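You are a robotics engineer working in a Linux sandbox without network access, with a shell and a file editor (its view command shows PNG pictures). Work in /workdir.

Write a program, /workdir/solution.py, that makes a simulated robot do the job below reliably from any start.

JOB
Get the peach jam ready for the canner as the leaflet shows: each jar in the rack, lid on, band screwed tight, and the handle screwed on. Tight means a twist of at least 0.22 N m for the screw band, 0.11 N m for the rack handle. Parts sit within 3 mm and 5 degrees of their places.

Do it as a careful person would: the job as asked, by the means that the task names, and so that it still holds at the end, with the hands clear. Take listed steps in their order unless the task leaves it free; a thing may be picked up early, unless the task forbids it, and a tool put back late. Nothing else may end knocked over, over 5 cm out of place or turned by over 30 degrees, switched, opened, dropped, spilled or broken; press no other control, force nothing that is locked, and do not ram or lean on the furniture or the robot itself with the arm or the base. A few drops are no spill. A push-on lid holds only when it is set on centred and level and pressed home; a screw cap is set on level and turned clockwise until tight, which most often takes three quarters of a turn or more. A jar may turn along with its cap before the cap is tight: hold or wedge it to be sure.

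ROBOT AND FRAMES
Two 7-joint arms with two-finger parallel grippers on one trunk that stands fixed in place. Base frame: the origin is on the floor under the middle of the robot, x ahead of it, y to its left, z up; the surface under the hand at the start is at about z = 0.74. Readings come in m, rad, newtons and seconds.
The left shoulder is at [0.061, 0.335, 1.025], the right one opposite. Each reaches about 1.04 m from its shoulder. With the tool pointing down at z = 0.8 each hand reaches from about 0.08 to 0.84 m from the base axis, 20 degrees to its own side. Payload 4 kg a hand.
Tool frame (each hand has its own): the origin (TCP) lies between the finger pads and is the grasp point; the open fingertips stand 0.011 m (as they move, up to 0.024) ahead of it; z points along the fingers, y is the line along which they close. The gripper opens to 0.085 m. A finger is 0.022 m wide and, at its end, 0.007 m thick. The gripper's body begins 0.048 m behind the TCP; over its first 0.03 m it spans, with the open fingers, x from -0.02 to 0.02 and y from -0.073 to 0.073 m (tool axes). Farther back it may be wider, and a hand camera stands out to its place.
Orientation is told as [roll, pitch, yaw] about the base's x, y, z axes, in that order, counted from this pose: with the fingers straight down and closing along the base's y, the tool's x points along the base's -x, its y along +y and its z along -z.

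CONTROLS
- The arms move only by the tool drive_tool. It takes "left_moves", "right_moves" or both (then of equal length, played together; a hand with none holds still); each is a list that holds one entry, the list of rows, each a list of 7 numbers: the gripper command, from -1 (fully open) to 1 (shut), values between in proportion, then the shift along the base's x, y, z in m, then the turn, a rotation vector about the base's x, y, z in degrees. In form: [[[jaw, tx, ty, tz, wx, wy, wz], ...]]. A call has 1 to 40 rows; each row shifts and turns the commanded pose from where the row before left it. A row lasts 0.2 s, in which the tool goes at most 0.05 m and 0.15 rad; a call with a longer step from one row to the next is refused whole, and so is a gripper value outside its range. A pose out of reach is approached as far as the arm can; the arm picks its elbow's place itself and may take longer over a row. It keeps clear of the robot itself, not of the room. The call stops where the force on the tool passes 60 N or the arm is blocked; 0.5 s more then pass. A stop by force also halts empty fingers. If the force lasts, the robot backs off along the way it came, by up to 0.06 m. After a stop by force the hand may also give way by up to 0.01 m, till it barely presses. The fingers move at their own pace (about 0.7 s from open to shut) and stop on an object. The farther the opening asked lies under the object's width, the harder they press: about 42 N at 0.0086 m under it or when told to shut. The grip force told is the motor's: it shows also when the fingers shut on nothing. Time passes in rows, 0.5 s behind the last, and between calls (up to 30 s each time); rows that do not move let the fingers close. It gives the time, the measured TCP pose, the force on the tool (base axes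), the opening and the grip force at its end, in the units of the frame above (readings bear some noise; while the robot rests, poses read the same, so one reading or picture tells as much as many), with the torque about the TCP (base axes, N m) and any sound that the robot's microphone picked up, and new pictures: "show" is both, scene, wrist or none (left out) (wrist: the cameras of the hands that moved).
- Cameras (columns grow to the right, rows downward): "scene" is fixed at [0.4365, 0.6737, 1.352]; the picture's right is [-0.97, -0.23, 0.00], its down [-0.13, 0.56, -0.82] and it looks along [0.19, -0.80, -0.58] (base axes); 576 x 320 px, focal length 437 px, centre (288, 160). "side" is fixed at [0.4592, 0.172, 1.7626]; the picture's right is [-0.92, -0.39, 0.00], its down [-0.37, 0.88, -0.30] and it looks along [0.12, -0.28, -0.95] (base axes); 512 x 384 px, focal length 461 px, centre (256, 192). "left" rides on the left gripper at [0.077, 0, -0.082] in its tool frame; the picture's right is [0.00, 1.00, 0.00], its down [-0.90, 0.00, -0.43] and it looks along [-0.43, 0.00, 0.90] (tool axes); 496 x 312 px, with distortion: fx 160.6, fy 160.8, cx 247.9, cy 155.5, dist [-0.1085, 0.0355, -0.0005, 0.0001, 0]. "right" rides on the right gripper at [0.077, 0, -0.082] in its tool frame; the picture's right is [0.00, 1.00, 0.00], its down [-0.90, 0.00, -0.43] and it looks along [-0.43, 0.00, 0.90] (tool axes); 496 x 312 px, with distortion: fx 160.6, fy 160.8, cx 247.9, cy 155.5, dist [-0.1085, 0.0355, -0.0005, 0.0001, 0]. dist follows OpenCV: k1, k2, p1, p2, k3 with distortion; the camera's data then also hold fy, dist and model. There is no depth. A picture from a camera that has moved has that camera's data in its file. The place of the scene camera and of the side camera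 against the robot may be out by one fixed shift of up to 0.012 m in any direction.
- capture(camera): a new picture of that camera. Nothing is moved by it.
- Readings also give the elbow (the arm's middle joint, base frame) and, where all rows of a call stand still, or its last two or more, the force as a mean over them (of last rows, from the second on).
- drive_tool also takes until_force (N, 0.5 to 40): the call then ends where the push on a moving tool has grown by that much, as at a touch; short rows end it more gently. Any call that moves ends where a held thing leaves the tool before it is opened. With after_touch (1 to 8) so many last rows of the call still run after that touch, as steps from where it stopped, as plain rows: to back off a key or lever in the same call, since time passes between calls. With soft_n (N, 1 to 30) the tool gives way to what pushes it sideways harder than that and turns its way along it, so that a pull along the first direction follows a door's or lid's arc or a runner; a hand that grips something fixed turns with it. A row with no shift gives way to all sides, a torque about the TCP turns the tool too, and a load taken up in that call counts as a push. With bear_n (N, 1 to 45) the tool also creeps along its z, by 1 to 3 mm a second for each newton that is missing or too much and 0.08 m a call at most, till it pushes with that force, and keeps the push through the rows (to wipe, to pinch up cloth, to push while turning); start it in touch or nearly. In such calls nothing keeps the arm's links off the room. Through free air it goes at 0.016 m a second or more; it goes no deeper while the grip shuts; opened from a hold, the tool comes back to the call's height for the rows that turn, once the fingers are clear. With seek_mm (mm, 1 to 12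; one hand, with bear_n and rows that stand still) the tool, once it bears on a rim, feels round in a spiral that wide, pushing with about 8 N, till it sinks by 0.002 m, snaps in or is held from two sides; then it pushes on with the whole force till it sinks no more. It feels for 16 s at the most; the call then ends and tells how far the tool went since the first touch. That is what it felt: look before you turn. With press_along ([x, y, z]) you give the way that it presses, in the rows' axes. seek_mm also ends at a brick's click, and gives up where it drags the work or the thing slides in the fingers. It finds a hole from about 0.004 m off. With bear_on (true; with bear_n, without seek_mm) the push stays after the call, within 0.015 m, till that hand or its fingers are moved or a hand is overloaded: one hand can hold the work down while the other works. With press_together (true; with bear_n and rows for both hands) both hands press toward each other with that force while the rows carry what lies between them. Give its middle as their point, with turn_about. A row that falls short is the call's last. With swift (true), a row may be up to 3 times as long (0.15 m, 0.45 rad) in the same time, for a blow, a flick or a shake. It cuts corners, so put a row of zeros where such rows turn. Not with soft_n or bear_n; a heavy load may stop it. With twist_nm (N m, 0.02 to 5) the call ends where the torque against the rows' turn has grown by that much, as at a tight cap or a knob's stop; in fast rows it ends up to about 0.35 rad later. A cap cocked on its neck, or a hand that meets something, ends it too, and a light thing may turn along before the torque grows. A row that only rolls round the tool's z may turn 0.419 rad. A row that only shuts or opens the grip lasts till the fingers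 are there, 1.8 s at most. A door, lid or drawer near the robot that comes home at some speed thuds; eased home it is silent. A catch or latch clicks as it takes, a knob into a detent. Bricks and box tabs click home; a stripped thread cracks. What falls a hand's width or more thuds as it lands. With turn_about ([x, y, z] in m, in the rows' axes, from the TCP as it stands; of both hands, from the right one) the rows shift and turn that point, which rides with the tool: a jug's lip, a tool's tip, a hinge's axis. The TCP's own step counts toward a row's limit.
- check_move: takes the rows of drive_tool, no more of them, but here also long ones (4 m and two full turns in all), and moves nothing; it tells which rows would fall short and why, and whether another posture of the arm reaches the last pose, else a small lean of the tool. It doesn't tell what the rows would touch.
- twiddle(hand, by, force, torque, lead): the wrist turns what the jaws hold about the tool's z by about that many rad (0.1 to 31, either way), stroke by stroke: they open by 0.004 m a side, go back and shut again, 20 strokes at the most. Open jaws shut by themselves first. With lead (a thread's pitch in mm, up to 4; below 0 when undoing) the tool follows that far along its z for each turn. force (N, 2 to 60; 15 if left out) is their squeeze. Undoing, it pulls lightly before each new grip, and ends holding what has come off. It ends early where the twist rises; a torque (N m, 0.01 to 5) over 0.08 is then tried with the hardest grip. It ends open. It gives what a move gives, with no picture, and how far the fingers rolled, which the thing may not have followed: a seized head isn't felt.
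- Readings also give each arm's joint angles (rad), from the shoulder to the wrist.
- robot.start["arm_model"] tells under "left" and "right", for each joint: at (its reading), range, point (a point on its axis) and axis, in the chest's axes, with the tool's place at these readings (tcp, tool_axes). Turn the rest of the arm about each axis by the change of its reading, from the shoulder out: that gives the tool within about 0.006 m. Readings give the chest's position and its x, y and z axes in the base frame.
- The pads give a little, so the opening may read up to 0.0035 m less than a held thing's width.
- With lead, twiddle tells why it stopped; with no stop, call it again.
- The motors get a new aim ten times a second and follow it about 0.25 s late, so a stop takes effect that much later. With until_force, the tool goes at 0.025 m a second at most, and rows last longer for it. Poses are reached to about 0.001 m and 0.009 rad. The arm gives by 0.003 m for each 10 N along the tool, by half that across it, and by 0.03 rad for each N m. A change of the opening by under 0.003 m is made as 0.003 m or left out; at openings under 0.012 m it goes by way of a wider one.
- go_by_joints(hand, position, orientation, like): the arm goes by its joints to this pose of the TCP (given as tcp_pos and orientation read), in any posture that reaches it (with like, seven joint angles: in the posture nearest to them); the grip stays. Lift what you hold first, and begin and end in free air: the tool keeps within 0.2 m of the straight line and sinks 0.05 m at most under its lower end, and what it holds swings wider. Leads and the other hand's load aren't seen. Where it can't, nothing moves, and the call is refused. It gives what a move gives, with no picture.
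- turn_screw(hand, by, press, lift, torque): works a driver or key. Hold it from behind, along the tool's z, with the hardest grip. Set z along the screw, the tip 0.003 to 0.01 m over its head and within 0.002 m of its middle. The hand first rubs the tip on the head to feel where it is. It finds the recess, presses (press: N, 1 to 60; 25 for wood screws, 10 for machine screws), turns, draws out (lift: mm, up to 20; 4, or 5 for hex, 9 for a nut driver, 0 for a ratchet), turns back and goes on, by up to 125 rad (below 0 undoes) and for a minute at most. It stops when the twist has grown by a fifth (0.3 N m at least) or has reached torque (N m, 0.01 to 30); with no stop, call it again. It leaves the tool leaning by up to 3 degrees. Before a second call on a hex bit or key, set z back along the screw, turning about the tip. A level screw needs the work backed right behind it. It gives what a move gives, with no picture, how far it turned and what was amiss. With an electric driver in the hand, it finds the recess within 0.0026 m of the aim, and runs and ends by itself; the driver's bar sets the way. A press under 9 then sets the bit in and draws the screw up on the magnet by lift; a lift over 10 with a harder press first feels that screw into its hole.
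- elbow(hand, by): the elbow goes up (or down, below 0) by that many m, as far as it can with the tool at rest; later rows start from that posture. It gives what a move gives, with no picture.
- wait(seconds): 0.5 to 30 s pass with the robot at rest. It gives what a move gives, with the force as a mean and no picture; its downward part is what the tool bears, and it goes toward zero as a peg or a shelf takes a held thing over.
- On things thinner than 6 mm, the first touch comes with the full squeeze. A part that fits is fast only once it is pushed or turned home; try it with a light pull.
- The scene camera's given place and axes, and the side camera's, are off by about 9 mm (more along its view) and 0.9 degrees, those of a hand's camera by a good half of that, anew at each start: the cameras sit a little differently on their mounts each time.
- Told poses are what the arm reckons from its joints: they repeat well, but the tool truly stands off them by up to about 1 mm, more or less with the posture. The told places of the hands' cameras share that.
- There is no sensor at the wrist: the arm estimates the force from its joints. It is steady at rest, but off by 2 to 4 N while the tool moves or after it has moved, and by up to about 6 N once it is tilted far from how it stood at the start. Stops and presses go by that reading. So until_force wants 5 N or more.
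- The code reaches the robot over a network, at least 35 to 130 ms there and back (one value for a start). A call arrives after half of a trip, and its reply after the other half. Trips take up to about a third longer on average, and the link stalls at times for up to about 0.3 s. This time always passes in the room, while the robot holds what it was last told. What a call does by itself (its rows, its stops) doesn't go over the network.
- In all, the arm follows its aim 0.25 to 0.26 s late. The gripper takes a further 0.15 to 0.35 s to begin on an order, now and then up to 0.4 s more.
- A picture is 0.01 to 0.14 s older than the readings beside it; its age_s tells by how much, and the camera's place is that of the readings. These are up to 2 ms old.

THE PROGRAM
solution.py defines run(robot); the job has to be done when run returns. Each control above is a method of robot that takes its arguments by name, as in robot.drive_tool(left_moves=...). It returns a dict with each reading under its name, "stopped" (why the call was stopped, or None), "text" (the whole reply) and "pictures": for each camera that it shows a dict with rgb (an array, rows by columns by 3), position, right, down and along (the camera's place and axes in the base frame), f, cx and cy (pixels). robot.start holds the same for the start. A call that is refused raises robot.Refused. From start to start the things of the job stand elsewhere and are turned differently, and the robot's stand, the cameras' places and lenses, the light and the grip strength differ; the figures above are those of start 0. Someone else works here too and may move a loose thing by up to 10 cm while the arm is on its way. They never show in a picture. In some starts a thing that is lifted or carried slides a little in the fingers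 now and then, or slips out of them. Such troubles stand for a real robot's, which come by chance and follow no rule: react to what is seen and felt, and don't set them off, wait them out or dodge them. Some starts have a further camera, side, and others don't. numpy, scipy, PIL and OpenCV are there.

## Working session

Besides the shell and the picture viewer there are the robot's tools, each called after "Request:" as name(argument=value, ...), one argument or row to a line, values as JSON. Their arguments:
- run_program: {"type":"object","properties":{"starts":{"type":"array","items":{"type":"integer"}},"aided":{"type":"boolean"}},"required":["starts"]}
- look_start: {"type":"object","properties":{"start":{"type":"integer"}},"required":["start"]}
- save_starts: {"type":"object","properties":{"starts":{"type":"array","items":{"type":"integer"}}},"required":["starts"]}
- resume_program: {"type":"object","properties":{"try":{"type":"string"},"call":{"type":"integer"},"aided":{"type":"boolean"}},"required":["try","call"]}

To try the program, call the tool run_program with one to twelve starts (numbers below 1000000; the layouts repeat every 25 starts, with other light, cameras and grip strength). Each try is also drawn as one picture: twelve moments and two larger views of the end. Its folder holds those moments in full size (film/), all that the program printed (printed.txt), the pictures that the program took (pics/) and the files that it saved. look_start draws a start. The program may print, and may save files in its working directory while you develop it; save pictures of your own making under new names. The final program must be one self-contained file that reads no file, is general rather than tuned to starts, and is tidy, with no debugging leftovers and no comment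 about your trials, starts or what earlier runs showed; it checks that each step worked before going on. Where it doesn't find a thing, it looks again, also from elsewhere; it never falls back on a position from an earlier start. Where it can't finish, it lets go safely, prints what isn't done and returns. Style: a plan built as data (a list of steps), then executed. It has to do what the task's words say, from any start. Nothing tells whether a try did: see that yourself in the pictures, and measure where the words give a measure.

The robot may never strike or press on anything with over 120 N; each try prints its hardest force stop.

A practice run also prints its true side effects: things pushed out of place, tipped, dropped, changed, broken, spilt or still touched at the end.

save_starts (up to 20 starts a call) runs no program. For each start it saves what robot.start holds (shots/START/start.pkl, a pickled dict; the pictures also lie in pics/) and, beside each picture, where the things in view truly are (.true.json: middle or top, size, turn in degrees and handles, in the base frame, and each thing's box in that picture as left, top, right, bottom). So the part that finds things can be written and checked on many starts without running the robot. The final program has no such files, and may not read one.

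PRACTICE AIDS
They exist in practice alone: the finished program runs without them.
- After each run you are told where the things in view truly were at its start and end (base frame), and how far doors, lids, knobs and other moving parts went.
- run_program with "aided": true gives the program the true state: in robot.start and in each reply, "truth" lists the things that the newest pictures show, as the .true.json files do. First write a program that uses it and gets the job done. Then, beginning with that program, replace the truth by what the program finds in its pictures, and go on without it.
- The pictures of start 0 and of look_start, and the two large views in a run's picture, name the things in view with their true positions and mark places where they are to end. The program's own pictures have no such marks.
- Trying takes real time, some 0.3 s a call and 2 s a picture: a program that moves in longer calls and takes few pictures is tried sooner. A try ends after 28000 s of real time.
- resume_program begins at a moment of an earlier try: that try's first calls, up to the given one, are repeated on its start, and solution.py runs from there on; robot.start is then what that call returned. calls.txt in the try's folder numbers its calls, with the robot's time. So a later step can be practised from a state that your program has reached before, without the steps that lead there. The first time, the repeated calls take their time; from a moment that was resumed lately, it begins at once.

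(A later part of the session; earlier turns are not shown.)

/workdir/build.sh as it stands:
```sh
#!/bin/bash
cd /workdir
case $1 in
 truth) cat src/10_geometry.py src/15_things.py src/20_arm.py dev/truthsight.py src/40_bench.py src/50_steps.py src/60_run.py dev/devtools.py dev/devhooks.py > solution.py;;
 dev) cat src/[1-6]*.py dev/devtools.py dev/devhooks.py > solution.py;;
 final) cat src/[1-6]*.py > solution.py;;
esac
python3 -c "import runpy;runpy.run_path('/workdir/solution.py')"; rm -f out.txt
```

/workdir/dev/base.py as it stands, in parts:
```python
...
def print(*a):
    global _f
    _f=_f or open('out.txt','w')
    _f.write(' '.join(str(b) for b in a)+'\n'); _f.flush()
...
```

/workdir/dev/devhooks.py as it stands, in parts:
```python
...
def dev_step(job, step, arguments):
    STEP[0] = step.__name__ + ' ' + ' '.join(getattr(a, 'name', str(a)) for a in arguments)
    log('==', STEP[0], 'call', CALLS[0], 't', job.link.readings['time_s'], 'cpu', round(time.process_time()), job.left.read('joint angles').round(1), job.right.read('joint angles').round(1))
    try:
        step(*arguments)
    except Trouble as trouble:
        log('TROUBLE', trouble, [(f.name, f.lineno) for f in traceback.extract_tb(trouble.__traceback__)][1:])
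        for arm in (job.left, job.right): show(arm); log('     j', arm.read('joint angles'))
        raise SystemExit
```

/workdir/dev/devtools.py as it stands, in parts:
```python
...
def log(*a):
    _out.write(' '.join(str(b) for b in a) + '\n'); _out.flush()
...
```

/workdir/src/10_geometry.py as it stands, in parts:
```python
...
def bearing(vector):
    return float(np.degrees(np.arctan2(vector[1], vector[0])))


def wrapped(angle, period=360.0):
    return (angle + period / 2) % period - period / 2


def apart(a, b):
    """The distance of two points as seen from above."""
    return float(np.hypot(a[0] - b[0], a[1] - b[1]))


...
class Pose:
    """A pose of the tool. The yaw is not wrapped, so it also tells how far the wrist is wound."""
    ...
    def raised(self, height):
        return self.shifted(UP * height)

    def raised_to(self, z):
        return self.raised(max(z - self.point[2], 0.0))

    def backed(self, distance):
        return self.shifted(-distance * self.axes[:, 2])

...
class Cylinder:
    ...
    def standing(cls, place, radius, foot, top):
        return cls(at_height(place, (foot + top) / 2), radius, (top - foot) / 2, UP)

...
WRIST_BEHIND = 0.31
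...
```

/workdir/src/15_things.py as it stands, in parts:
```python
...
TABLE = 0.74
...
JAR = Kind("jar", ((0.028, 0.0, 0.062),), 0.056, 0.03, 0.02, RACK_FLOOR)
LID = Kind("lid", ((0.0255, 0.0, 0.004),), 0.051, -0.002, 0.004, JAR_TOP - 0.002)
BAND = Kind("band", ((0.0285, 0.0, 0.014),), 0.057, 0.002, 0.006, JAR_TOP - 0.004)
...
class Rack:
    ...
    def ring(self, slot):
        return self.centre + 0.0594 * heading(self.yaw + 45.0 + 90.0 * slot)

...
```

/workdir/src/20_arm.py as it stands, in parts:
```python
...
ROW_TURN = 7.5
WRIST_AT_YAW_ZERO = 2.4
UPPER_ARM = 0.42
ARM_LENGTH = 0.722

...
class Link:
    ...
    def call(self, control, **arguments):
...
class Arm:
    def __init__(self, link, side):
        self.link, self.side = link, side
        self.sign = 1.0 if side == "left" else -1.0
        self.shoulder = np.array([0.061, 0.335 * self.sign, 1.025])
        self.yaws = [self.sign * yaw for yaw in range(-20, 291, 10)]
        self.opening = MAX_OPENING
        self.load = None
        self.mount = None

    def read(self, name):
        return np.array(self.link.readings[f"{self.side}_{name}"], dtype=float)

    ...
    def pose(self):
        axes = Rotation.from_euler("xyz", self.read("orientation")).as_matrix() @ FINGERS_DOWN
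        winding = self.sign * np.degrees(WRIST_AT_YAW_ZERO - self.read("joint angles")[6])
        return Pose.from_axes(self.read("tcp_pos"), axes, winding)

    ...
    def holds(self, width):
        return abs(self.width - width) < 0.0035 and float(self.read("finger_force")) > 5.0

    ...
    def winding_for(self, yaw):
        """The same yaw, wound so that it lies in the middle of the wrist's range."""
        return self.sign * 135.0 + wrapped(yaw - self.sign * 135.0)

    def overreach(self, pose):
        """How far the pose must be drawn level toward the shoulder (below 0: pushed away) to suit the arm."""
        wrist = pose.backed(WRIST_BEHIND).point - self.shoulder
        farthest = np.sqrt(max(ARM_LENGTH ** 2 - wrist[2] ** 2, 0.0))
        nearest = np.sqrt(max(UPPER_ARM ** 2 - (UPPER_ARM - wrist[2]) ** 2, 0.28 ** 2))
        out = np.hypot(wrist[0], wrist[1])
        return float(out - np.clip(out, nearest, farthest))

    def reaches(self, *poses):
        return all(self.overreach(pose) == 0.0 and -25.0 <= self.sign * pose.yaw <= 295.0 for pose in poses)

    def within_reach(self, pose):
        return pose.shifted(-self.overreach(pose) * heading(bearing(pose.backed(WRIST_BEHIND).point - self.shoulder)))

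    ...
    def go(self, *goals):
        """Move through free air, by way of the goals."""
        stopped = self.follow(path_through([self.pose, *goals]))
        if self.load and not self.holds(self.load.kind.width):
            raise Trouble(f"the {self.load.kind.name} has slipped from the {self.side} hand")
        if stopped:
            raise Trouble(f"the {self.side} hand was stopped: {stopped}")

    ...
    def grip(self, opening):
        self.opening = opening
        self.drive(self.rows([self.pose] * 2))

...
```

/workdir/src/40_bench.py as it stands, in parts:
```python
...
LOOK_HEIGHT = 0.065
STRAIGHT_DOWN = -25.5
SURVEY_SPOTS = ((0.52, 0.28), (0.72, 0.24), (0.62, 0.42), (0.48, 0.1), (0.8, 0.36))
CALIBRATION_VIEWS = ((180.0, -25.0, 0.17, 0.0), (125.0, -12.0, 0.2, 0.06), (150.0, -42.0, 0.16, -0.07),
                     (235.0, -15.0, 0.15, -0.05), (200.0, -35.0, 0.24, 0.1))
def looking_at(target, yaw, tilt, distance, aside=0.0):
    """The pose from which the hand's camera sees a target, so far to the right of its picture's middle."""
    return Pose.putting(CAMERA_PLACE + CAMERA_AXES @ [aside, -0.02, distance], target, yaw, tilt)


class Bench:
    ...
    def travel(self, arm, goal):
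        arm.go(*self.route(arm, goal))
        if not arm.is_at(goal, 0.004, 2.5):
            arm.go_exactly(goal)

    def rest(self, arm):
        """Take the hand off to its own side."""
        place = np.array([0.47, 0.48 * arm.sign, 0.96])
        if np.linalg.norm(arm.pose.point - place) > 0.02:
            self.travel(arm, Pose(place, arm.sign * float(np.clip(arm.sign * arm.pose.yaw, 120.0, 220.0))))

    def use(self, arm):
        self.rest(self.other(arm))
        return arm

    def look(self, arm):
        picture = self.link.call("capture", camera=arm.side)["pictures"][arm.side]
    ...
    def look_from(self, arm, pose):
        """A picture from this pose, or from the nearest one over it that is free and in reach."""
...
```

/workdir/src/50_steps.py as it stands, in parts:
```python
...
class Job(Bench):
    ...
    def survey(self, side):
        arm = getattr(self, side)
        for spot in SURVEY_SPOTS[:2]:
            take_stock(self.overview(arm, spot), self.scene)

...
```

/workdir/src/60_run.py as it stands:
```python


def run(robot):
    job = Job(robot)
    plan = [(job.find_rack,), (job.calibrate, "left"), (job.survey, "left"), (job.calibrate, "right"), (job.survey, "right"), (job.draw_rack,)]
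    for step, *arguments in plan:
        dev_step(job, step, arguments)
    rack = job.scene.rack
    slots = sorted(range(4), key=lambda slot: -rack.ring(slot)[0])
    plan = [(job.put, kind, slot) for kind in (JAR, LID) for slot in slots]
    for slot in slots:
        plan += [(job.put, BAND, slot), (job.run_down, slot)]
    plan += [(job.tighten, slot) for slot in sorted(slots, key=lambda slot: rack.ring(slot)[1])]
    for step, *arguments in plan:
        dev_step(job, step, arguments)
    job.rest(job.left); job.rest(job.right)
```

```bash
cd /workdir/dev; python3 - <<'E'
import pickle,numpy as np
np.set_printoptions(precision=1,suppress=True,linewidth=200)
for s in list(range(27))+[50,51]:
    S=pickle.load(open(f'../shots/{s}/start.pkl','rb'))
    print(s,*[(str(np.array(S[h+'_joint angles'])),np.round(S[h+'_tcp_pos'],2).tolist()) for h in('left','right')], 'side' in S['pictures'])
E
```

```text
0 ('[ 0.2  0.4 -0.5  1.4  0.2  1.3  2.4]', [0.45, 0.09, 1.03]) ('[-0.8  0.7 -1.6  1.6  0.7  1.5  2.4]', [0.45, -0.31, 1.04]) True
1 ('[ 0.2  0.6 -0.5  1.2  0.3  1.4  2.5]', [0.54, 0.08, 1.01]) ('[-0.6  0.6 -1.4  1.5  0.6  1.5  2.4]', [0.48, -0.26, 1.05]) True
2 ('[-0.2  0.5 -0.9  1.3  0.4  1.5  2.5]', [0.51, 0.19, 1.05]) ('[-0.3  0.6 -1.   1.4  0.5  1.4  2.5]', [0.5, -0.2, 1.02]) True
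3 ('[-0.5  0.7 -1.   1.4  0.6  1.4  2.7]', [0.56, 0.32, 0.99]) ('[-0.3  0.6 -0.9  1.5  0.4  1.3  2.5]', [0.5, -0.2, 0.98]) True
4 ('[-0.1  0.5 -0.6  1.4  0.3  1.4  2.6]', [0.51, 0.19, 1.03]) ('[-0.5  0.6 -1.1  1.4  0.5  1.5  2.6]', [0.51, -0.27, 1.04]) True
5 ('[ 0.3  0.4 -0.4  1.4  0.2  1.4  2.4]', [0.45, 0.08, 1.05]) ('[ 0.7  0.5  1.1  1.6 -0.5  1.3 -2.7]', [0.5, -0.34, 0.99]) True
6 ('[ 0.2  0.3 -0.4  1.4  0.1  1.4  2.5]', [0.45, 0.11, 1.07]) ('[-0.8  0.6 -1.5  1.6  0.6  1.5  2.4]', [0.46, -0.29, 1.05]) True
7 ('[-0.   0.3 -0.6  1.5  0.2  1.4  2.5]', [0.43, 0.15, 1.05]) ('[-0.5  0.6 -1.2  1.6  0.6  1.4  2.4]', [0.48, -0.25, 1.0]) True
8 ('[-0.1  0.3 -0.4  1.5  0.1  1.4  2.8]', [0.49, 0.24, 1.05]) ('[-0.2  0.5 -0.8  1.3  0.4  1.4  2.5]', [0.51, -0.18, 1.04]) True
9 ('[-0.1  0.5 -0.6  1.4  0.3  1.4  2.6]', [0.51, 0.18, 1.02]) ('[-0.2  0.4 -0.9  1.5  0.3  1.5  2.4]', [0.43, -0.16, 1.08]) True
10 ('[ 2.4 -0.8  1.4  1.5  0.8  1.7  2.3]', [0.47, 0.27, 1.08]) ('[-0.   0.3 -0.7  1.5  0.2  1.4  2.5]', [0.44, -0.15, 1.06]) True
11 ('[-0.6  0.5 -1.1  1.4  0.4  1.5  2.6]', [0.47, 0.27, 1.08]) ('[ 0.1  0.6 -0.7  1.2  0.4  1.4  2.5]', [0.53, -0.12, 1.03]) True
12 ('[ 0.   0.6 -0.7  1.2  0.3  1.4  2.5]', [0.53, 0.13, 1.03]) ('[ 0.6  0.4  1.1  1.6 -0.4  1.4 -2.6]', [0.48, -0.39, 1.03]) True
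13 ('[ 0.3  0.4 -0.5  1.4  0.2  1.3  2.4]', [0.45, 0.08, 1.03]) ('[-0.6  0.6 -1.4  1.5  0.6  1.5  2.4]', [0.48, -0.26, 1.05]) True
14 ('[-0.1  0.5 -0.8  1.4  0.4  1.4  2.5]', [0.51, 0.18, 1.02]) ('[-0.5  0.6 -1.1  1.6  0.5  1.3  2.5]', [0.49, -0.24, 0.99]) True
15 ('[ 0.4  0.6 -0.3  0.9  0.2  1.6  2.5]', [0.54, 0.05, 1.07]) ('[ 0.6  0.7  1.3  1.6 -0.6  1.4 -2.4]', [0.51, -0.41, 0.98]) True
16 ('[-0.   0.4 -0.4  1.4  0.2  1.4  2.8]', [0.5, 0.22, 1.06]) ('[-0.4  0.6 -1.   1.6  0.5  1.3  2.4]', [0.49, -0.23, 0.99]) True
17 ('[ 0.3  0.4 -0.3  1.4  0.1  1.4  2.5]', [0.45, 0.08, 1.05]) ('[-0.9  0.7 -1.6  1.6  0.7  1.5  2.4]', [0.44, -0.31, 1.04]) True
18 ('[-0.4  0.6 -0.9  1.5  0.5  1.3  2.6]', [0.53, 0.26, 1.0]) ('[ 0.1  0.4 -0.6  1.5  0.2  1.4  2.4]', [0.44, -0.12, 1.05]) True
19 ('[ 0.2  0.3 -0.4  1.4  0.1  1.4  2.5]', [0.45, 0.11, 1.07]) ('[-0.7  0.7 -1.1  1.5  0.6  1.4  2.6]', [0.53, -0.34, 0.99]) True
20 ('[-0.1  0.5 -0.6  1.4  0.3  1.3  2.6]', [0.51, 0.19, 1.01]) ('[-0.6  0.6 -1.1  1.5  0.5  1.4  2.6]', [0.5, -0.3, 1.02]) True
21 ('[ 0.1  0.6 -0.6  1.4  0.3  1.3  2.5]', [0.53, 0.13, 0.98]) ('[-0.6  0.7 -1.4  1.5  0.6  1.5  2.4]', [0.48, -0.26, 1.03]) True
22 ('[-0.1  0.4 -0.5  1.5  0.2  1.3  2.7]', [0.49, 0.23, 1.03]) ('[-0.4  0.6 -1.1  1.5  0.5  1.4  2.4]', [0.5, -0.22, 1.02]) True
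23 ('[ 0.1  0.3 -0.5  1.4  0.2  1.4  2.5]', [0.44, 0.14, 1.07]) ('[-0.7  0.6 -1.4  1.5  0.6  1.6  2.5]', [0.46, -0.29, 1.07]) True
24 ('[ 0.2  0.4 -0.5  1.4  0.2  1.5  2.5]', [0.45, 0.11, 1.07]) ('[-0.4  0.5 -1.1  1.4  0.5  1.5  2.5]', [0.49, -0.23, 1.07]) True
25 ('[ 0.3  0.4 -0.4  1.3  0.1  1.4  2.5]', [0.45, 0.09, 1.06]) ('[-0.9  0.7 -1.6  1.6  0.7  1.6  2.4]', [0.43, -0.33, 1.05]) True
26 ('[ 0.3  0.4 -0.4  1.3  0.1  1.5  2.5]', [0.45, 0.08, 1.08]) ('[ 0.5  0.4  1.   1.5 -0.4  1.4 -2.7]', [0.5, -0.38, 1.04]) True
50 ('[ 0.   0.6 -0.7  1.3  0.3  1.4  2.5]', [0.53, 0.14, 1.03]) ('[ 0.6  0.6  1.3  1.5 -0.6  1.5 -2.4]', [0.51, -0.4, 1.02]) True
51 ('[ 0.4  0.5 -0.4  1.4  0.2  1.3  2.4]', [0.46, 0.06, 1.01]) ('[-0.8  0.6 -1.5  1.5  0.6  1.5  2.4]', [0.46, -0.29, 1.06]) True
```

```bash
cd /workdir; python3 - <<'E'
s=open('src/20_arm.py').read()
s=s.replace("WRIST_AT_YAW_ZERO = 2.4\n","")
s=s.replace("winding = self.sign * np.degrees(WRIST_AT_YAW_ZERO - self.read(\"joint angles\")[6])","winding = self.sign * (MIDDLE_YAW - np.degrees(self.read(\"joint angles\")[6]))")
s=s.replace("UPPER_ARM = 0.42\n","MIDDLE_YAW = 160.0\nUPPER_ARM = 0.42\n")
s=s.replace("self.sign * 135.0 + wrapped(yaw - self.sign * 135.0)","self.sign * MIDDLE_YAW + wrapped(yaw - self.sign * MIDDLE_YAW)")
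s=s.replace("range(-20, 291, 10)","range(-20, 331, 10)")
s=s.replace('''        return all(self.overreach(pose) == 0.0 and -25.0 <= self.sign * pose.yaw <= 295.0 for pose in poses)''','''        return all(self.overreach(pose) == 0.0 and abs(self.wrist_angle(pose)) < 160.0 for pose in poses)''')
s=s.replace('''    def reaches(self''','''    def wrist_angle(self, pose):
        """About where the last joint stands at this pose, with the elbow up."""
        return 180.0 - self.sign * (pose.yaw - bearing(pose.backed(WRIST_BEHIND).point - self.shoulder))

    def reaches(self''')
open('src/20_arm.py','w').write(s)
s=open('src/40_bench.py').read()
s=s.replace('''    def rest(self, arm):
        """Take the hand off to its own side."""
        place = np.array([0.47, 0.48 * arm.sign, 0.96])
        if np.linalg.norm(arm.pose.point - place) > 0.02:
            self.travel(arm, Pose(place, arm.sign * float(np.clip(arm.sign * arm.pose.yaw, 120.0, 220.0))))
''','''    def rest(self, arm):
        """Take the hand off to its own side."""
        if np.linalg.norm(arm.pose.point - arm.home.point) > 0.02:
            self.travel(arm, arm.home)

    def unfold(self, arm):
        """Take the hand off to its own side, with the elbow up and the wrist unwound."""
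        arm.go(arm.within_reach(arm.pose.raised_to(arm.home.point[2])))
        self.link.call("go_by_joints", hand=arm.side, position=arm.home.point.tolist(),
                       orientation=[0.0, 0.0, float(np.radians(arm.home.yaw))], like=HOME_JOINTS)
''')
s=s.replace("STRAIGHT_DOWN = -25.5\n","STRAIGHT_DOWN = -25.5\nHOME_JOINTS = [-0.35, 0.4, 0.0, 1.65, 0.0, 1.1, 0.5]\n")
open('src/40_bench.py','w').write(s)
s=open('src/20_arm.py').read()
s=s.replace("        self.yaws =","        self.home = Pose(np.array([0.47, 0.48 * self.sign, 0.96]), 170.0 * self.sign)\n        self.yaws =")
open('src/20_arm.py','w').write(s)
s=open('src/60_run.py').read()
s=s.replace("plan = [(job.find_rack,)","plan = [(job.unfold, job.left), (job.unfold, job.right), (job.find_rack,)")
open('src/60_run.py','w').write(s)
s=open('dev/devhooks.py').read()
s=s.replace("getattr(a, 'name', str(a))","getattr(a, 'name', getattr(a, 'side', str(a)))")
open('dev/devhooks.py','w').write(s)
E
./build.sh truth
```

```text
(no output)
```

Request:
run_program(
  starts=[10],
  aided=true,
)

```text
start 10: the program ran to its end; ended at 511 s after 318 calls; force stops 0; side effects: none; picture: runs/022_start10/film.png
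truly, at the start (base frame, m): small canning rack middle [0.704, 0.167, 0.757], turned -87.0 degrees; little peach jam jar middle [0.7, 0.445, 0.775], turned -90.0 degrees; flat canning lid middle [0.6, -0.023, 0.763], turned -92.0 degrees; little peach jam jar middle [0.7, 0.355, 0.775], turned -90.0 degrees; flat canning lid middle [0.597, -0.101, 0.763], turned -92.0 degrees; little peach jam jar middle [0.61, 0.445, 0.775], turned -90.0 degrees; flat canning lid middle [0.678, -0.025, 0.763], turned -92.0 degrees; little peach jam jar middle [0.61, 0.355, 0.775], turned -90.0 degrees; flat canning lid middle [0.675, -0.103, 0.763], turned -92.0 degrees; screw band middle [0.503, -0.211, 0.747], turned -156.0 degrees; screw band middle [0.746, -0.177, 0.755], turned -177.0 degrees; screw band middle [0.756, -0.028, 0.755], turned -92.0 degrees; screw band middle [0.753, -0.106, 0.755], turned -92.0 degrees; rack handle middle [0.814, -0.187, 0.757], turned -136.0 degrees; lid drying board middle [0.675, -0.103, 0.753], turned -92.0 degrees; blue enamel jar tray middle [0.655, 0.4, 0.745], turned -90.0 degrees
truly, at the end (base frame, m): small canning rack middle [0.667, 0.166, 0.757], turned -84.0 degrees; little peach jam jar middle [0.63, 0.118, 0.78], turned -91.0 degrees; flat canning lid middle [0.705, 0.213, 0.811], turned -132.0 degrees; little peach jam jar middle [0.62, 0.204, 0.78], turned -90.0 degrees; flat canning lid middle [0.714, 0.129, 0.811], turned 71.0 degrees; little peach jam jar middle [0.714, 0.128, 0.78], turned 53.0 degrees; flat canning lid middle [0.62, 0.203, 0.811], turned -92.0 degrees; little peach jam jar middle [0.705, 0.213, 0.78], turned -149.0 degrees; flat canning lid middle [0.629, 0.118, 0.811], turned -92.0 degrees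; screw band middle [0.714, 0.128, 0.807], turned 165.0 degrees; screw band middle [0.705, 0.213, 0.807], turned -39.0 degrees; screw band middle [0.756, -0.028, 0.755], turned -92.0 degrees; screw band middle [0.753, -0.106, 0.755], turned -92.0 degrees; rack handle middle [0.815, -0.186, 0.757], turned -136.0 degrees; lid drying board middle [0.675, -0.103, 0.753], turned -92.0 degrees; blue enamel jar tray middle [0.655, 0.4, 0.745], turned -90.0 degrees
```

```bash
cd /workdir; cat runs/022*/out.txt
```

```text
== unfold left call 0 t 0.0 cpu 0 [ 2.4 -0.8  1.4  1.5  0.8  1.7  2.3] [-0.   0.3 -0.7  1.5  0.2  1.4  2.5]
== unfold right call 2 t 9.1 cpu 1 [-0.3  0.4  0.   1.7 -0.   1.1  0.5] [-0.   0.3 -0.7  1.5  0.2  1.4  2.5]
== find_rack  call 4 t 16.4 cpu 1 [-0.3  0.4  0.   1.7 -0.   1.1  0.5] [-0.4  0.4  0.   1.7 -0.   1.1  0.5]
== calibrate left call 6 t 19.4 cpu 1 [ 0.4  0.5  0.   1.5  0.1  0.9 -0.5] [-0.4  0.4  0.   1.7  0.   1.1  0.5]
== survey left call 16 t 34.0 cpu 1 [ 1.   0.7  0.8  2.  -0.5  0.2 -0.3] [-0.4  0.4  0.   1.7  0.   1.1  0.5]
== calibrate right call 20 t 38.6 cpu 1 [ 0.6  0.6  0.7  1.6 -0.6  0.7  0.3] [-0.4  0.4  0.   1.7  0.   1.1  0.5]
== survey right call 31 t 58.5 cpu 1 [ 0.2  0.4  0.8  1.7 -0.3  1.1  0.9] [ 1.1  1.3  0.6  0.5  0.   1.3 -1.3]
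== draw_rack  call 35 t 64.8 cpu 1 [ 0.2  0.4  0.8  1.7 -0.3  1.1  0.9] [ 0.4  0.5  0.4  1.6 -0.2  0.6 -0. ]
== put jar 3 call 47 t 82.7 cpu 1 [ 0.5  1.   0.6  1.1 -0.5  1.2  0.1] [-0.1  0.4  0.3  1.7 -0.1  1.1  0.7]
== put jar 0 call 68 t 109.5 cpu 2 [ 0.5  1.1  0.6  0.7 -0.6  1.5 -0.1] [-0.1  0.4  0.3  1.7 -0.1  1.1  0.7]
   SLID jar [-0.001  -0.0008 -0.0009] tool [-0.0007  0.0011  0.0009] tilt 0
== put jar 2 call 88 t 133.9 cpu 2 [ 0.4  1.   0.5  0.9 -0.5  1.3  0.4] [-0.1  0.4  0.3  1.7 -0.1  1.1  0.7]
== put jar 1 call 108 t 159.0 cpu 3 [ 0.6  0.9  0.5  1.1 -0.4  1.2  0.3] [-0.1  0.4  0.3  1.7 -0.1  1.1  0.7]
== put lid 3 call 126 t 182.2 cpu 3 [ 0.5  0.8  0.5  1.3 -0.4  1.1  0.4] [-0.1  0.4  0.3  1.7 -0.1  1.1  0.7]
== put lid 0 call 144 t 205.1 cpu 4 [ 0.1  0.4  0.7  1.7 -0.3  1.1  0.8] [ 0.6  1.2  0.1  0.4 -0.1  1.3 -0.1]
== put lid 2 call 162 t 225.2 cpu 4 [ 0.1  0.4  0.7  1.7 -0.3  1.1  0.8] [ 0.8  1.1  0.2  0.7 -0.1  0.8 -0.2]
== put lid 1 call 180 t 245.2 cpu 5 [ 0.1  0.4  0.7  1.7 -0.3  1.1  0.8] [ 0.7  1.   0.1  0.7 -0.1  1.3 -0.1]
== put band 3 call 195 t 263.1 cpu 5 [ 0.1  0.4  0.7  1.7 -0.3  1.1  0.8] [ 0.8  1.1  0.2  0.6 -0.1  1.2 -0.2]
== run_down 3 call 212 t 285.9 cpu 6 [ 0.1  0.4  0.7  1.7 -0.3  1.1  0.8] [ 0.7  1.   0.2  0.8 -0.2  0.9 -0. ]
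   stroke 190.0 4.1 0.8284 0.8281 None [-1.6 -3.6  7.6] ([0.713, 0.128, 0.811], 0, 'jar', -91.0, 'rel', 105.0)
   stroke 190.0 2.5 0.8247 0.8246 None [-1.6 -2.7  8.4] ([0.714, 0.129, 0.809], 0, 'jar', -99.0, 'rel', 283.0)
   stroke 190.0 5.2 0.8216 0.8214 None [-3.6 -2.3  8.7] ([0.714, 0.129, 0.807], 0, 'jar', -117.0, 'rel', 112.0)
   stroke 190.0 1.4 0.8215 0.8215 None [-1.9 -1.3  9. ] ([0.714, 0.129, 0.807], 0, 'jar', 53.0, 'rel', 112.0)
== put band 0 call 247 t 369.6 cpu 6 [ 0.3  1.1  0.1  0.7 -0.1  1.4  0.6] [-0.1  0.4  0.3  1.7 -0.1  1.1  0.7]
== run_down 0 call 265 t 394.9 cpu 7 [-0.2  0.4  0.3  1.7 -0.1  1.1  0.6] [ 0.8  1.1  0.3  0.7 -0.4  0.9  0.1]
   stroke 190.0 4.2 0.8285 0.8284 None [ 0.5 -0.4  7.6] ([0.705, 0.212, 0.811], 0, 'jar', -111.0, 'rel', 104.0)
   stroke 190.0 2.4 0.8245 0.8241 None [-0.7 -0.4  7.6] ([0.705, 0.212, 0.809], 0, 'jar', -112.0, 'rel', 276.0)
   stroke 190.0 3.7 0.8221 0.8216 None [-2.6 -2.2  6.5] ([0.705, 0.212, 0.807], 0, 'jar', -137.0, 'rel', 111.0)
   stroke 190.0 2.2 0.8216 0.8207 None [-1.4 -1.4  9.2] ([0.705, 0.212, 0.807], 0, 'jar', 32.0, 'rel', 111.0)
   stroke 190.0 5.6 0.8216 0.8208 None [ 0.  -4.   6.4] ([0.705, 0.213, 0.807], 0, 'jar', -149.0, 'rel', 110.0)
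== put band 2 call 311 t 498.1 cpu 7 [ 0.1  1.  -0.1  0.9  0.1  1.3  0.6] [ 0.1  0.4  0.6  1.7 -0.2  1.1  0.8]
TROUBLE the fingers met something on their way round the band [('put', 889), ('pick', 836), ('close_on', 810)]
 left t 511.3 [0.4702 0.4796 0.9601] [169.8  -0.   -0.4] F [-1.4 -1.7 -1.9] T [ 0.29 -0.14  0.22] w 0.0713 0.1 stopped in row 2 (right hand): the force on the tool changed by as muc
     j [-0.342  0.382  0.01   1.67   0.002  1.086  0.527]
 right t 511.3 [ 0.7505 -0.1073  0.7757] [-150.3   -9.2    0.5] F [ 0.9 -1.1 -1.1] T [0.18 0.24 0.02] w 0.0713 0.0 stopped in row 2 (right hand): the force on the tool changed by as muc
     j [ 0.417  1.159  0.356  0.805 -0.403  1.07   0.396]
```

```bash
cd /workdir; cat > dev/collect.py <<'E'

def run(robot):
    job = Job(robot)
    def all_truth():
        T = job.link.call('capture', camera='scene')['truth']
        return [(t['name'][-8:], t['centre'], t['tilt']) for t in T if any(n in t['name'] for n in ('jam jar','flat','band','handle'))]
    def handle_looks():
        c = None
        for l in job.link.call('capture', camera='right')['truth'] + sum([robot.start['truth']], []):
            if 'handle' in l['name']: c = np.array(l['centre']); break
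        if c is None: return
        for yaw, tilt, d in ((-180, -25, 0.2), (-125, -20, 0.16), (-235, -20, 0.16)):
            job.look_from(job.right, looking_at(c, yaw, tilt, d))
        job.scene.pegs.append(Cylinder.standing(c, 0.02, TABLE, 0.77 if c[2] < 0.79 else 0.865))
    plan = [(job.unfold, job.left), (job.unfold, job.right), (job.find_rack,), (job.calibrate, "left"), (job.survey, "left"), (job.calibrate, "right"), (job.survey, "right"), (handle_looks,), (job.draw_rack,)]
    for step, *arguments in plan:
        dev_step(job, step, arguments)
    rack = job.scene.rack
    slots = sorted(range(4), key=lambda slot: -rack.ring(slot)[0])
    for kind in (JAR, LID, BAND):
        for slot in slots:
            if len(job.scene.stacks[slot]) != (JAR, LID, BAND).index(kind): continue
            for attempt in range(2):
                try:
                    dev_step(job, job.put, (kind, slot)); break
                except SystemExit:
                    log(all_truth())
                    try:
                        for arm in (job.left, job.right):
                            if arm.load and arm.holds(arm.load.kind.width): return
                            arm.load = None; arm.grip(0.075); arm.go(arm.pose.raised(0.06))
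                        job.scene.loose = []
                        job.survey('left'); job.survey('right')
                        job.scene.loose = [p for p in job.scene.loose if all(apart(p.foot, q.foot) > 0.01 for q in sum(job.scene.stacks, []))]
                    except Trouble as t:
                        log('recover failed', t); return
E
cat src/10_geometry.py src/15_things.py src/20_arm.py dev/truthsight.py src/40_bench.py src/50_steps.py dev/devtools.py dev/devhooks.py dev/collect.py > solution.py
```

```text
(no output)
```

Request:
run_program(
  starts=[1,2,7,13,20,22],
  aided=true,
)

```text
start 1: the program ran to its end; ended at 84 s after 50 calls; force stops 0; side effects: cr rack is still touched; picture: runs/023_start1/film.png
truly, at the start (base frame, m): small canning rack middle [0.648, 0.008, 0.757], turned -176.0 degrees; little peach jam jar middle [0.642, 0.29, 0.775], turned -93.0 degrees; flat canning lid middle [0.537, -0.172, 0.763], turned -90.0 degrees; little peach jam jar middle [0.637, 0.2, 0.775], turned -93.0 degrees; flat canning lid middle [0.537, -0.25, 0.763], turned -90.0 degrees; little peach jam jar middle [0.552, 0.296, 0.775], turned -93.0 degrees; flat canning lid middle [0.615, -0.172, 0.763], turned -90.0 degrees; little peach jam jar middle [0.546, 0.205, 0.775], turned -93.0 degrees; flat canning lid middle [0.615, -0.25, 0.763], turned -90.0 degrees; screw band middle [0.529, -0.432, 0.747], turned -13.0 degrees; screw band middle [0.615, -0.328, 0.755], turned -90.0 degrees; screw band middle [0.693, -0.172, 0.755], turned -90.0 degrees; screw band middle [0.693, -0.25, 0.755], turned -90.0 degrees; rack handle middle [0.693, -0.328, 0.805], turned -90.0 degrees; blue enamel jar tray middle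 [0.594, 0.248, 0.745], turned -93.0 degrees; lid drying board middle [0.615, -0.25, 0.753], turned -90.0 degrees
truly, at the end (base frame, m): small canning rack middle [0.647, 0.009, 0.757], turned -175.0 degrees; little peach jam jar middle [0.642, 0.29, 0.775], turned -93.0 degrees; flat canning lid middle [0.537, -0.172, 0.763], turned -90.0 degrees; little peach jam jar middle [0.637, 0.2, 0.775], turned -93.0 degrees; flat canning lid middle [0.537, -0.25, 0.763], turned -90.0 degrees; little peach jam jar middle [0.552, 0.296, 0.775], turned -93.0 degrees; flat canning lid middle [0.615, -0.172, 0.763], turned -90.0 degrees; little peach jam jar middle [0.546, 0.205, 0.775], turned -93.0 degrees; flat canning lid middle [0.615, -0.25, 0.763], turned -90.0 degrees; screw band middle [0.529, -0.432, 0.747], turned -13.0 degrees; screw band middle [0.615, -0.328, 0.755], turned -90.0 degrees; screw band middle [0.693, -0.172, 0.755], turned -90.0 degrees; screw band middle [0.693, -0.25, 0.755], turned -90.0 degrees; rack handle middle [0.693, -0.328, 0.805], turned -90.0 degrees; canning leaflet middle [0.901, -0.002, 0.873], turned -84.0 degrees; blue enamel jar tray middle [0.594, 0.248, 0.745], turned -93.0 degrees

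start 2: the program ran to its end; ended at 83 s after 50 calls; force stops 0; side effects: cr rack is still touched; picture: runs/023_start2/film.png
truly, at the start (base frame, m): small canning rack middle [0.723, 0.071, 0.757], turned -91.0 degrees; little peach jam jar middle [0.69, 0.345, 0.775], turned -91.0 degrees; flat canning lid middle [0.587, -0.122, 0.763], turned -90.0 degrees; little peach jam jar middle [0.688, 0.254, 0.775], turned -91.0 degrees; flat canning lid middle [0.587, -0.2, 0.763], turned -90.0 degrees; little peach jam jar middle [0.6, 0.347, 0.775], turned -91.0 degrees; flat canning lid middle [0.665, -0.122, 0.763], turned -90.0 degrees; little peach jam jar middle [0.598, 0.256, 0.775], turned -91.0 degrees; flat canning lid middle [0.665, -0.2, 0.763], turned -90.0 degrees; screw band middle [0.511, -0.31, 0.747], turned -128.0 degrees; screw band middle [0.665, -0.278, 0.755], turned -90.0 degrees; screw band middle [0.743, -0.122, 0.755], turned -90.0 degrees; screw band middle [0.743, -0.2, 0.755], turned -90.0 degrees; rack handle middle [0.811, -0.276, 0.758], turned -103.0 degrees; lid drying board middle [0.665, -0.2, 0.753], turned -90.0 degrees; blue enamel jar tray middle [0.644, 0.301, 0.745], turned -91.0 degrees
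truly, at the end (base frame, m): small canning rack middle [0.723, 0.071, 0.757], turned -91.0 degrees; little peach jam jar middle [0.69, 0.345, 0.775], turned -91.0 degrees; flat canning lid middle [0.587, -0.122, 0.763], turned -90.0 degrees; little peach jam jar middle [0.688, 0.254, 0.775], turned -91.0 degrees; flat canning lid middle [0.587, -0.2, 0.763], turned -90.0 degrees; little peach jam jar middle [0.6, 0.347, 0.775], turned -91.0 degrees; flat canning lid middle [0.665, -0.122, 0.763], turned -90.0 degrees; little peach jam jar middle [0.598, 0.256, 0.775], turned -91.0 degrees; flat canning lid middle [0.665, -0.2, 0.763], turned -90.0 degrees; screw band middle [0.511, -0.31, 0.747], turned -128.0 degrees; screw band middle [0.665, -0.278, 0.755], turned -90.0 degrees; screw band middle [0.743, -0.122, 0.755], turned -90.0 degrees; screw band middle [0.743, -0.2, 0.755], turned -90.0 degrees; rack handle middle [0.811, -0.276, 0.758], turned -103.0 degrees; canning leaflet middle [0.96, 0.131, 0.873], turned -88.0 degrees; blue enamel jar tray middle [0.644, 0.301, 0.745], turned -91.0 degrees

start 7: the program ran to its end; ended at 335 s after 275 calls; force stops 0; side effects: none; picture: runs/023_start7/film.png
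truly, at the start (base frame, m): small canning rack middle [0.623, 0.023, 0.757], turned -95.0 degrees; little peach jam jar middle [0.6, 0.295, 0.775], turned -90.0 degrees; flat canning lid middle [0.487, -0.172, 0.763], turned -90.0 degrees; little peach jam jar middle [0.6, 0.205, 0.775], turned -90.0 degrees; flat canning lid middle [0.487, -0.25, 0.763], turned -90.0 degrees; little peach jam jar middle [0.51, 0.295, 0.775], turned -90.0 degrees; flat canning lid middle [0.565, -0.172, 0.763], turned -90.0 degrees; little peach jam jar middle [0.51, 0.205, 0.775], turned -90.0 degrees; flat canning lid middle [0.565, -0.25, 0.763], turned -90.0 degrees; screw band middle [0.665, -0.408, 0.747], turned -77.0 degrees; screw band middle [0.545, -0.341, 0.755], turned -72.0 degrees; screw band middle [0.643, -0.172, 0.755], turned -90.0 degrees; screw band middle [0.643, -0.25, 0.755], turned -90.0 degrees; rack handle middle [0.711, -0.272, 0.758], turned 46.0 degrees; lid drying board middle [0.565, -0.25, 0.753], turned -90.0 degrees; blue enamel jar tray middle [0.555, 0.25, 0.745], turned -90.0 degrees
truly, at the end (base frame, m): small canning rack middle [0.623, 0.023, 0.757], turned -94.0 degrees; little peach jam jar middle [0.585, 0.069, 0.78], turned -91.0 degrees; flat canning lid middle [0.668, 0.062, 0.811], turned -91.0 degrees; little peach jam jar middle [0.576, -0.016, 0.78], turned -90.0 degrees; flat canning lid middle [0.662, -0.021, 0.811], turned -91.0 degrees; little peach jam jar middle [0.668, 0.062, 0.78], turned -90.0 degrees; flat canning lid middle [0.584, 0.069, 0.811], turned -90.0 degrees; little peach jam jar middle [0.662, -0.021, 0.78], turned -119.0 degrees; flat canning lid middle [0.577, -0.016, 0.811], turned -90.0 degrees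; screw band middle [0.576, -0.016, 0.813], turned -77.0 degrees; screw band middle [0.668, 0.062, 0.813], turned -72.0 degrees; screw band middle [0.662, -0.021, 0.813], turned -90.0 degrees; screw band middle [0.585, 0.069, 0.813], turned -90.0 degrees; rack handle middle [0.71, -0.271, 0.758], turned 124.0 degrees; water bottle middle [0.55, 0.71, 0.906], turned 90.0 degrees; lid drying board middle [0.565, -0.25, 0.753], turned -90.0 degrees

start 13: the program ran to its end; ended at 359 s after 273 calls; force stops 0; side effects: none; picture: runs/023_start13/film.png
truly, at the start (base frame, m): small canning rack middle [0.695, 0.015, 0.757], turned -90.0 degrees; little peach jam jar middle [0.691, 0.295, 0.775], turned -85.0 degrees; flat canning lid middle [0.587, -0.172, 0.763], turned -90.0 degrees; little peach jam jar middle [0.699, 0.205, 0.775], turned -85.0 degrees; flat canning lid middle [0.587, -0.25, 0.763], turned -90.0 degrees; little peach jam jar middle [0.601, 0.288, 0.775], turned -85.0 degrees; flat canning lid middle [0.665, -0.172, 0.763], turned -90.0 degrees; little peach jam jar middle [0.608, 0.197, 0.775], turned -85.0 degrees; flat canning lid middle [0.665, -0.25, 0.763], turned -90.0 degrees; screw band middle [0.596, -0.421, 0.747], turned 176.0 degrees; screw band middle [0.72, -0.323, 0.755], turned -173.0 degrees; screw band middle [0.74, -0.172, 0.755], turned -91.0 degrees; screw band middle [0.743, -0.25, 0.755], turned -90.0 degrees; rack handle middle [0.809, -0.13, 0.757], turned 145.0 degrees; lid drying board middle [0.665, -0.25, 0.753], turned -90.0 degrees; blue enamel jar tray middle [0.65, 0.246, 0.745], turned -85.0 degrees
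truly, at the end (base frame, m): small canning rack middle [0.657, 0.014, 0.757], turned -90.0 degrees; little peach jam jar middle [0.616, 0.056, 0.78], turned -85.0 degrees; flat canning lid middle [0.7, 0.056, 0.811], turned -90.0 degrees; little peach jam jar middle [0.613, -0.027, 0.78], turned -74.0 degrees; flat canning lid middle [0.698, -0.028, 0.811], turned -90.0 degrees; little peach jam jar middle [0.7, 0.056, 0.78], turned -85.0 degrees; flat canning lid middle [0.616, 0.056, 0.811], turned -90.0 degrees; little peach jam jar middle [0.698, -0.028, 0.78], turned -65.0 degrees; flat canning lid middle [0.614, -0.026, 0.811], turned -91.0 degrees; screw band middle [0.7, 0.056, 0.813], turned 176.0 degrees; screw band middle [0.698, -0.028, 0.813], turned -173.0 degrees; screw band middle [0.616, 0.056, 0.813], turned -91.0 degrees; screw band middle [0.613, -0.027, 0.813], turned -90.0 degrees; rack handle middle [0.809, -0.13, 0.757], turned 144.0 degrees; lid drying board middle [0.664, -0.25, 0.753], turned -90.0 degrees; water bottle middle [0.65, 0.71, 0.906], turned 90.0 degrees

start 20: the program ran to its end; ended at 386 s after 303 calls; force stops 0; side effects: none; picture: runs/023_start20/film.png
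truly, at the start (base frame, m): small canning rack middle [0.694, 0.035, 0.757], turned -89.0 degrees; little peach jam jar middle [0.7, 0.295, 0.775], turned -90.0 degrees; flat canning lid middle [0.587, -0.172, 0.763], turned -90.0 degrees; little peach jam jar middle [0.7, 0.205, 0.775], turned -90.0 degrees; flat canning lid middle [0.587, -0.25, 0.763], turned -90.0 degrees; little peach jam jar middle [0.61, 0.295, 0.775], turned -90.0 degrees; flat canning lid middle [0.665, -0.172, 0.763], turned -90.0 degrees; little peach jam jar middle [0.61, 0.205, 0.775], turned -90.0 degrees; flat canning lid middle [0.665, -0.25, 0.763], turned -90.0 degrees; screw band middle [0.618, -0.433, 0.747], turned 147.0 degrees; screw band middle [0.665, -0.328, 0.755], turned -90.0 degrees; screw band middle [0.743, -0.172, 0.755], turned -90.0 degrees; screw band middle [0.83, -0.262, 0.747], turned 103.0 degrees; rack handle middle [0.673, -0.113, 0.758], turned -169.0 degrees; blue enamel jar tray middle [0.655, 0.25, 0.745], turned -90.0 degrees; lid drying board middle [0.665, -0.25, 0.753], turned -90.0 degrees
truly, at the end (base frame, m): small canning rack middle [0.654, 0.034, 0.757], turned -87.0 degrees; little peach jam jar middle [0.613, -0.011, 0.78], turned -91.0 degrees; flat canning lid middle [0.698, -0.006, 0.811], turned -91.0 degrees; little peach jam jar middle [0.609, 0.074, 0.78], turned -90.0 degrees; flat canning lid middle [0.694, 0.077, 0.811], turned -90.0 degrees; little peach jam jar middle [0.698, -0.006, 0.78], turned -91.0 degrees; flat canning lid middle [0.613, -0.012, 0.811], turned -89.0 degrees; little peach jam jar middle [0.694, 0.078, 0.78], turned -120.0 degrees; flat canning lid middle [0.609, 0.075, 0.811], turned -89.0 degrees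; screw band middle [0.698, -0.006, 0.813], turned 142.0 degrees; screw band middle [0.694, 0.078, 0.813], turned -90.0 degrees; screw band middle [0.613, -0.011, 0.813], turned -89.0 degrees; screw band middle [0.609, 0.074, 0.813], turned 103.0 degrees; rack handle middle [0.655, -0.116, 0.758], turned -136.0 degrees; blue enamel jar tray middle [0.655, 0.25, 0.745], turned -90.0 degrees; water bottle middle [0.65, 0.71, 0.906], turned 90.0 degrees

start 22: the program ran to its end; ended at 374 s after 280 calls; force stops 0; side effects: none; picture: runs/023_start22/film.png
truly, at the start (base frame, m): small canning rack middle [0.709, 0.119, 0.757], turned -91.0 degrees; little peach jam jar middle [0.683, 0.395, 0.775], turned -84.0 degrees; flat canning lid middle [0.591, -0.085, 0.763], turned -87.0 degrees; little peach jam jar middle [0.692, 0.305, 0.775], turned -84.0 degrees; flat canning lid middle [0.595, -0.163, 0.763], turned -87.0 degrees; little peach jam jar middle [0.593, 0.386, 0.775], turned -84.0 degrees; flat canning lid middle [0.669, -0.081, 0.763], turned -87.0 degrees; little peach jam jar middle [0.602, 0.296, 0.775], turned -84.0 degrees; flat canning lid middle [0.673, -0.159, 0.763], turned -87.0 degrees; screw band middle [0.493, -0.205, 0.747], turned -51.0 degrees; screw band middle [0.677, -0.237, 0.755], turned -87.0 degrees; screw band middle [0.747, -0.078, 0.755], turned -87.0 degrees; screw band middle [0.751, -0.155, 0.755], turned -87.0 degrees; rack handle middle [0.745, -0.009, 0.754], turned 98.0 degrees; lid drying board middle [0.673, -0.159, 0.753], turned -87.0 degrees; blue enamel jar tray middle [0.643, 0.346, 0.745], turned -84.0 degrees
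truly, at the end (base frame, m): small canning rack middle [0.669, 0.12, 0.757], turned -92.0 degrees; little peach jam jar middle [0.628, 0.164, 0.78], turned -86.0 degrees; flat canning lid middle [0.712, 0.161, 0.811], turned -88.0 degrees; little peach jam jar middle [0.626, 0.08, 0.78], turned -84.0 degrees; flat canning lid middle [0.711, 0.078, 0.811], turned -86.0 degrees; little peach jam jar middle [0.712, 0.16, 0.78], turned -84.0 degrees; flat canning lid middle [0.628, 0.165, 0.811], turned -87.0 degrees; little peach jam jar middle [0.71, 0.078, 0.78], turned -54.0 degrees; flat canning lid middle [0.626, 0.08, 0.811], turned -88.0 degrees; screw band middle [0.712, 0.16, 0.813], turned -47.0 degrees; screw band middle [0.71, 0.078, 0.813], turned -86.0 degrees; screw band middle [0.628, 0.164, 0.813], turned -87.0 degrees; screw band middle [0.626, 0.08, 0.813], turned -87.0 degrees; rack handle middle [0.745, -0.009, 0.754], turned 98.0 degrees; lid drying board middle [0.673, -0.159, 0.753], turned -87.0 degrees; blue enamel jar tray middle [0.643, 0.346, 0.745], turned -84.0 degrees
```

```bash
cd /workdir; for r in runs/02[3-8]*; do echo $r; grep -v '^==' -B1 $r/out.txt | grep -v '^--' | cut -c1-330 | sed 's/ cpu.*//'; tail -1 $r/out.txt | cut -c1-40; done
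```

```text
runs/023_start1
== draw_rack  call 42 t 69.5
TROUBLE the fingers met something on their way round the boss [('draw_rack', 764), ('close_on', 810)]
 left t 83.9 [0.6484 0.0073 0.7885] [139.9  -0.2   0. ] F [ 0.7 -2.   0.4] T [ 0.18  0.14 -0.17] w 0.0308 0.1 stopped in row 3 (left hand): the force on the tool changed by as much
     j [ 0.632  1.121  0.382  0.845 -0.365  1.225  0.368]
 right t 83.9 [ 0.4693 -0.4796  0.9596] [-170.    -0.1   -0.2] F [ 1.1  0.2 -0.3] T [-0.05  0.23 -0.14] w 0.0851 0.1 stopped in row 3 (left hand): the force on the tool changed by as much
     j [ 0.173  0.447  0.766  1.691 -0.34   1.141  0.862]
     j [ 0.173  0.447  0.766  1.691 -0.3
runs/023_start13
== put lid 0 call 131 t 189.8
   SLID lid [-0.      0.0014  0.0005] tool [ 0.0003 -0.0014 -0.0005] tilt 0
== put lid 3 call 150 t 216.0
   SLID lid [-0.0012  0.0007 -0.0006] tool [-0.0011 -0.0009  0.0004] tilt 0
== put lid 1 call 168 t 237.4
   SLID lid [-0.0008  0.0012 -0.0003] tool [-0.0006 -0.0014  0.0003] tilt 0
== put band 2 call 256 t 339.3 cpu 6 [ 0
runs/023_start2
== draw_rack  call 42 t 68.6
TROUBLE the fingers met something on their way round the boss [('draw_rack', 764), ('close_on', 810)]
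 left t 82.6 [0.7202 0.0738 0.79  ] [139.9  -8.9   0.3] F [0.5 1.3 2.2] T [-0.13  0.19 -0.02] w 0.0318 0.0 stopped in row 3 (left hand): the force on the tool changed by as much
     j [ 0.487  1.108  0.4    0.887 -0.478  1.077  0.581]
 right t 82.6 [ 0.4692 -0.4807  0.9605] [-170.3   -0.     0.1] F [-1.   0.1 -0.8] T [-0.02 -0.07 -0.11] w 0.0851 0.1 stopped in row 3 (left hand): the force on the tool changed by as much
     j [ 0.031  0.408  0.545  1.684 -0.23   1.112  0.749]
     j [ 0.031  0.408  0.545  1.684 -0.2
runs/023_start20
== put jar 3 call 52 t 87.8
   SLID jar [-0.0014 -0.0004  0.    ] tool [-0.0014  0.0004 -0.0002] tilt 0
== put jar 0 call 72 t 111.8
   SLID jar [-0.0002 -0.0014  0.0005] tool [ 0.0006  0.0013 -0.0005] tilt 0
== put jar 2 call 92 t 134.9
   SLID jar [-0.0016 -0.0004 -0.001 ] tool [-0.0012  0.0012  0.001 ] tilt 0
== put band 2 call 244 t 312.1
TROUBLE the fingers met something on their way round the band [('put', 889), ('pick', 836), ('close_on', 810)]
 left t 321.0 [0.4699 0.4795 0.9599] [170.4  -0.    0.3] F [ 0.7 -2.2 -2.5] T [0.24 0.32 0.13] w 0.0709 0.0 
     j [ 0.007  0.408  0.513  1.679 -0.223  1.115  0.74 ]
 right t 321.0 [ 0.7419 -0.1746  0.7744] [-130.    -9.4    0.2] F [ 0.4 -2.5  5.7] T [0.21 0.12 0.12] w 0.0739 0.5 
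     j [ 0.302  1.11   0.33   0.923 -0.463  1.045  0.922]
[(' jam jar', [0.613, -0.01, 0.78], 0), ('ning lid', [0.698, -0.006, 0.811], 0), (' jam jar', [0.609, 0.074, 0.78], 0), ('ning lid', [0.694, 0.078, 0.811], 0), (' jam jar', [0.698, -0.006, 0.78], 0), ('ning lid', [0.613, -0.011, 0.811], 0), (' jam jar', [0.694, 0.078, 0.78], 0), ('ning lid', [0.609, 0.074, 0.811], 0), ('rew band
== put band 1 call 283 t 363.9 cpu 7 [-0
runs/023_start22
== put lid 0 call 128 t 191.9
   SLID lid [-0.0008  0.0013 -0.0005] tool [-0.0005 -0.0014  0.0003] tilt 0
== put band 2 call 261 t 350.1
   SLID band [-0.0015  0.0004  0.0005] tool [-0.0008 -0.0013 -0.0006] tilt 0
   SLID band [-0.0015  0.0004  0.0005] t
runs/023_start7
== put band 2 call 255 t 311.9 cpu 6 [ 0
```

```bash
cd /workdir; cat > dev/data.py <<'E'
import pickle, glob, numpy as np, cv2, os
np.set_printoptions(precision=4, suppress=True, linewidth=200)
def load(run):
    out=[]
    with open(glob.glob(f'/workdir/runs/{run}*/views.pkl')[0],'rb') as f:
        while True:
            try: d=pickle.load(f)
            except EOFError: break
            d['run']=run; d['i']=len(out); out.append(d)
    return out
def pic(d): return {**d['pic'],'rgb':cv2.imdecode(d['pic']['rgb'],1)}
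def save(name,ims,cols=3):
    h=max(i.shape[0] for i in ims);w=max(i.shape[1] for i in ims)
    rows=(len(ims)+cols-1)//cols
    M=np.zeros((rows*h,cols*w,3),np.uint8)
    for k,i in enumerate(ims):
        if i.ndim==2: i=np.dstack([i]*3)
        M[(k//cols)*h:(k//cols)*h+i.shape[0],(k%cols)*w:(k%cols)*w+i.shape[1]]=np.clip(i,0,255)
    cv2.imwrite('/workdir/v/'+name+'.png',M[...,::-1])
RUNS=['022_start10','023_start1/','023_start2/','023_start7','023_start13','023_start20','023_start22']
RUNS=[r.rstrip('/') for r in RUNS]
def load(run):
    out=[]
    with open(f'/workdir/runs/{run}/views.pkl','rb') as f:
        while True:
            try: d=pickle.load(f)
            except EOFError: break
            d['run']=run; d['i']=len(out); out.append(d)
    return out
E
cd dev; python3 - <<'E'
from data import *
V=load('023_start7'); print([(d['i'],d['tag'].split('<')[0]+'<'+d['tag'].split('<')[1],d['step']) for d in V][:26])
ims=[]
for r in RUNS[:6]:
    V=[d for d in load(r) if d['step']=='survey right']
    ims+=[pic(V[1])['rgb']]
save('a',ims,3)
E
```

```text
[(0, 'look_from<overview', 'find_rack '), (1, 'look_from<calibrate', 'calibrate left'), (2, 'look_from<calibrate', 'calibrate left'), (3, 'look_from<calibrate', 'calibrate left'), (4, 'look_from<calibrate', 'calibrate left'), (5, 'look_from<calibrate', 'calibrate left'), (6, 'look_from<overview', 'survey left'), (7, 'look_from<overview', 'survey left'), (8, 'look_from<calibrate', 'calibrate right'), (9, 'look_from<calibrate', 'calibrate right'), (10, 'look_from<calibrate', 'calibrate right'), (11, 'look_from<calibrate', 'calibrate right'), (12, 'look_from<calibrate', 'calibrate right'), (13, 'look_from<overview', 'survey right'), (14, 'look_from<overview', 'survey right'), (15, 'look_from<handle_looks', 'handle_looks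 '), (16, 'look_from<handle_looks', 'handle_looks '), (17, 'look_from<handle_looks', 'handle_looks '), (18, 'pick<put', 'put jar 0'), (19, 'close_on<pick', 'put jar 0'), (20, 'look_from<set_down', 'put jar 0'), (21, 'set_down<put', 'put jar 0'), (22, 'set_down<put', 'put jar 0'), (23, 'pick<put', 'put jar 3'), (24, 'close_on<pick', 'put jar 3'), (25, 'look_from<set_down', 'put jar 3')]
```

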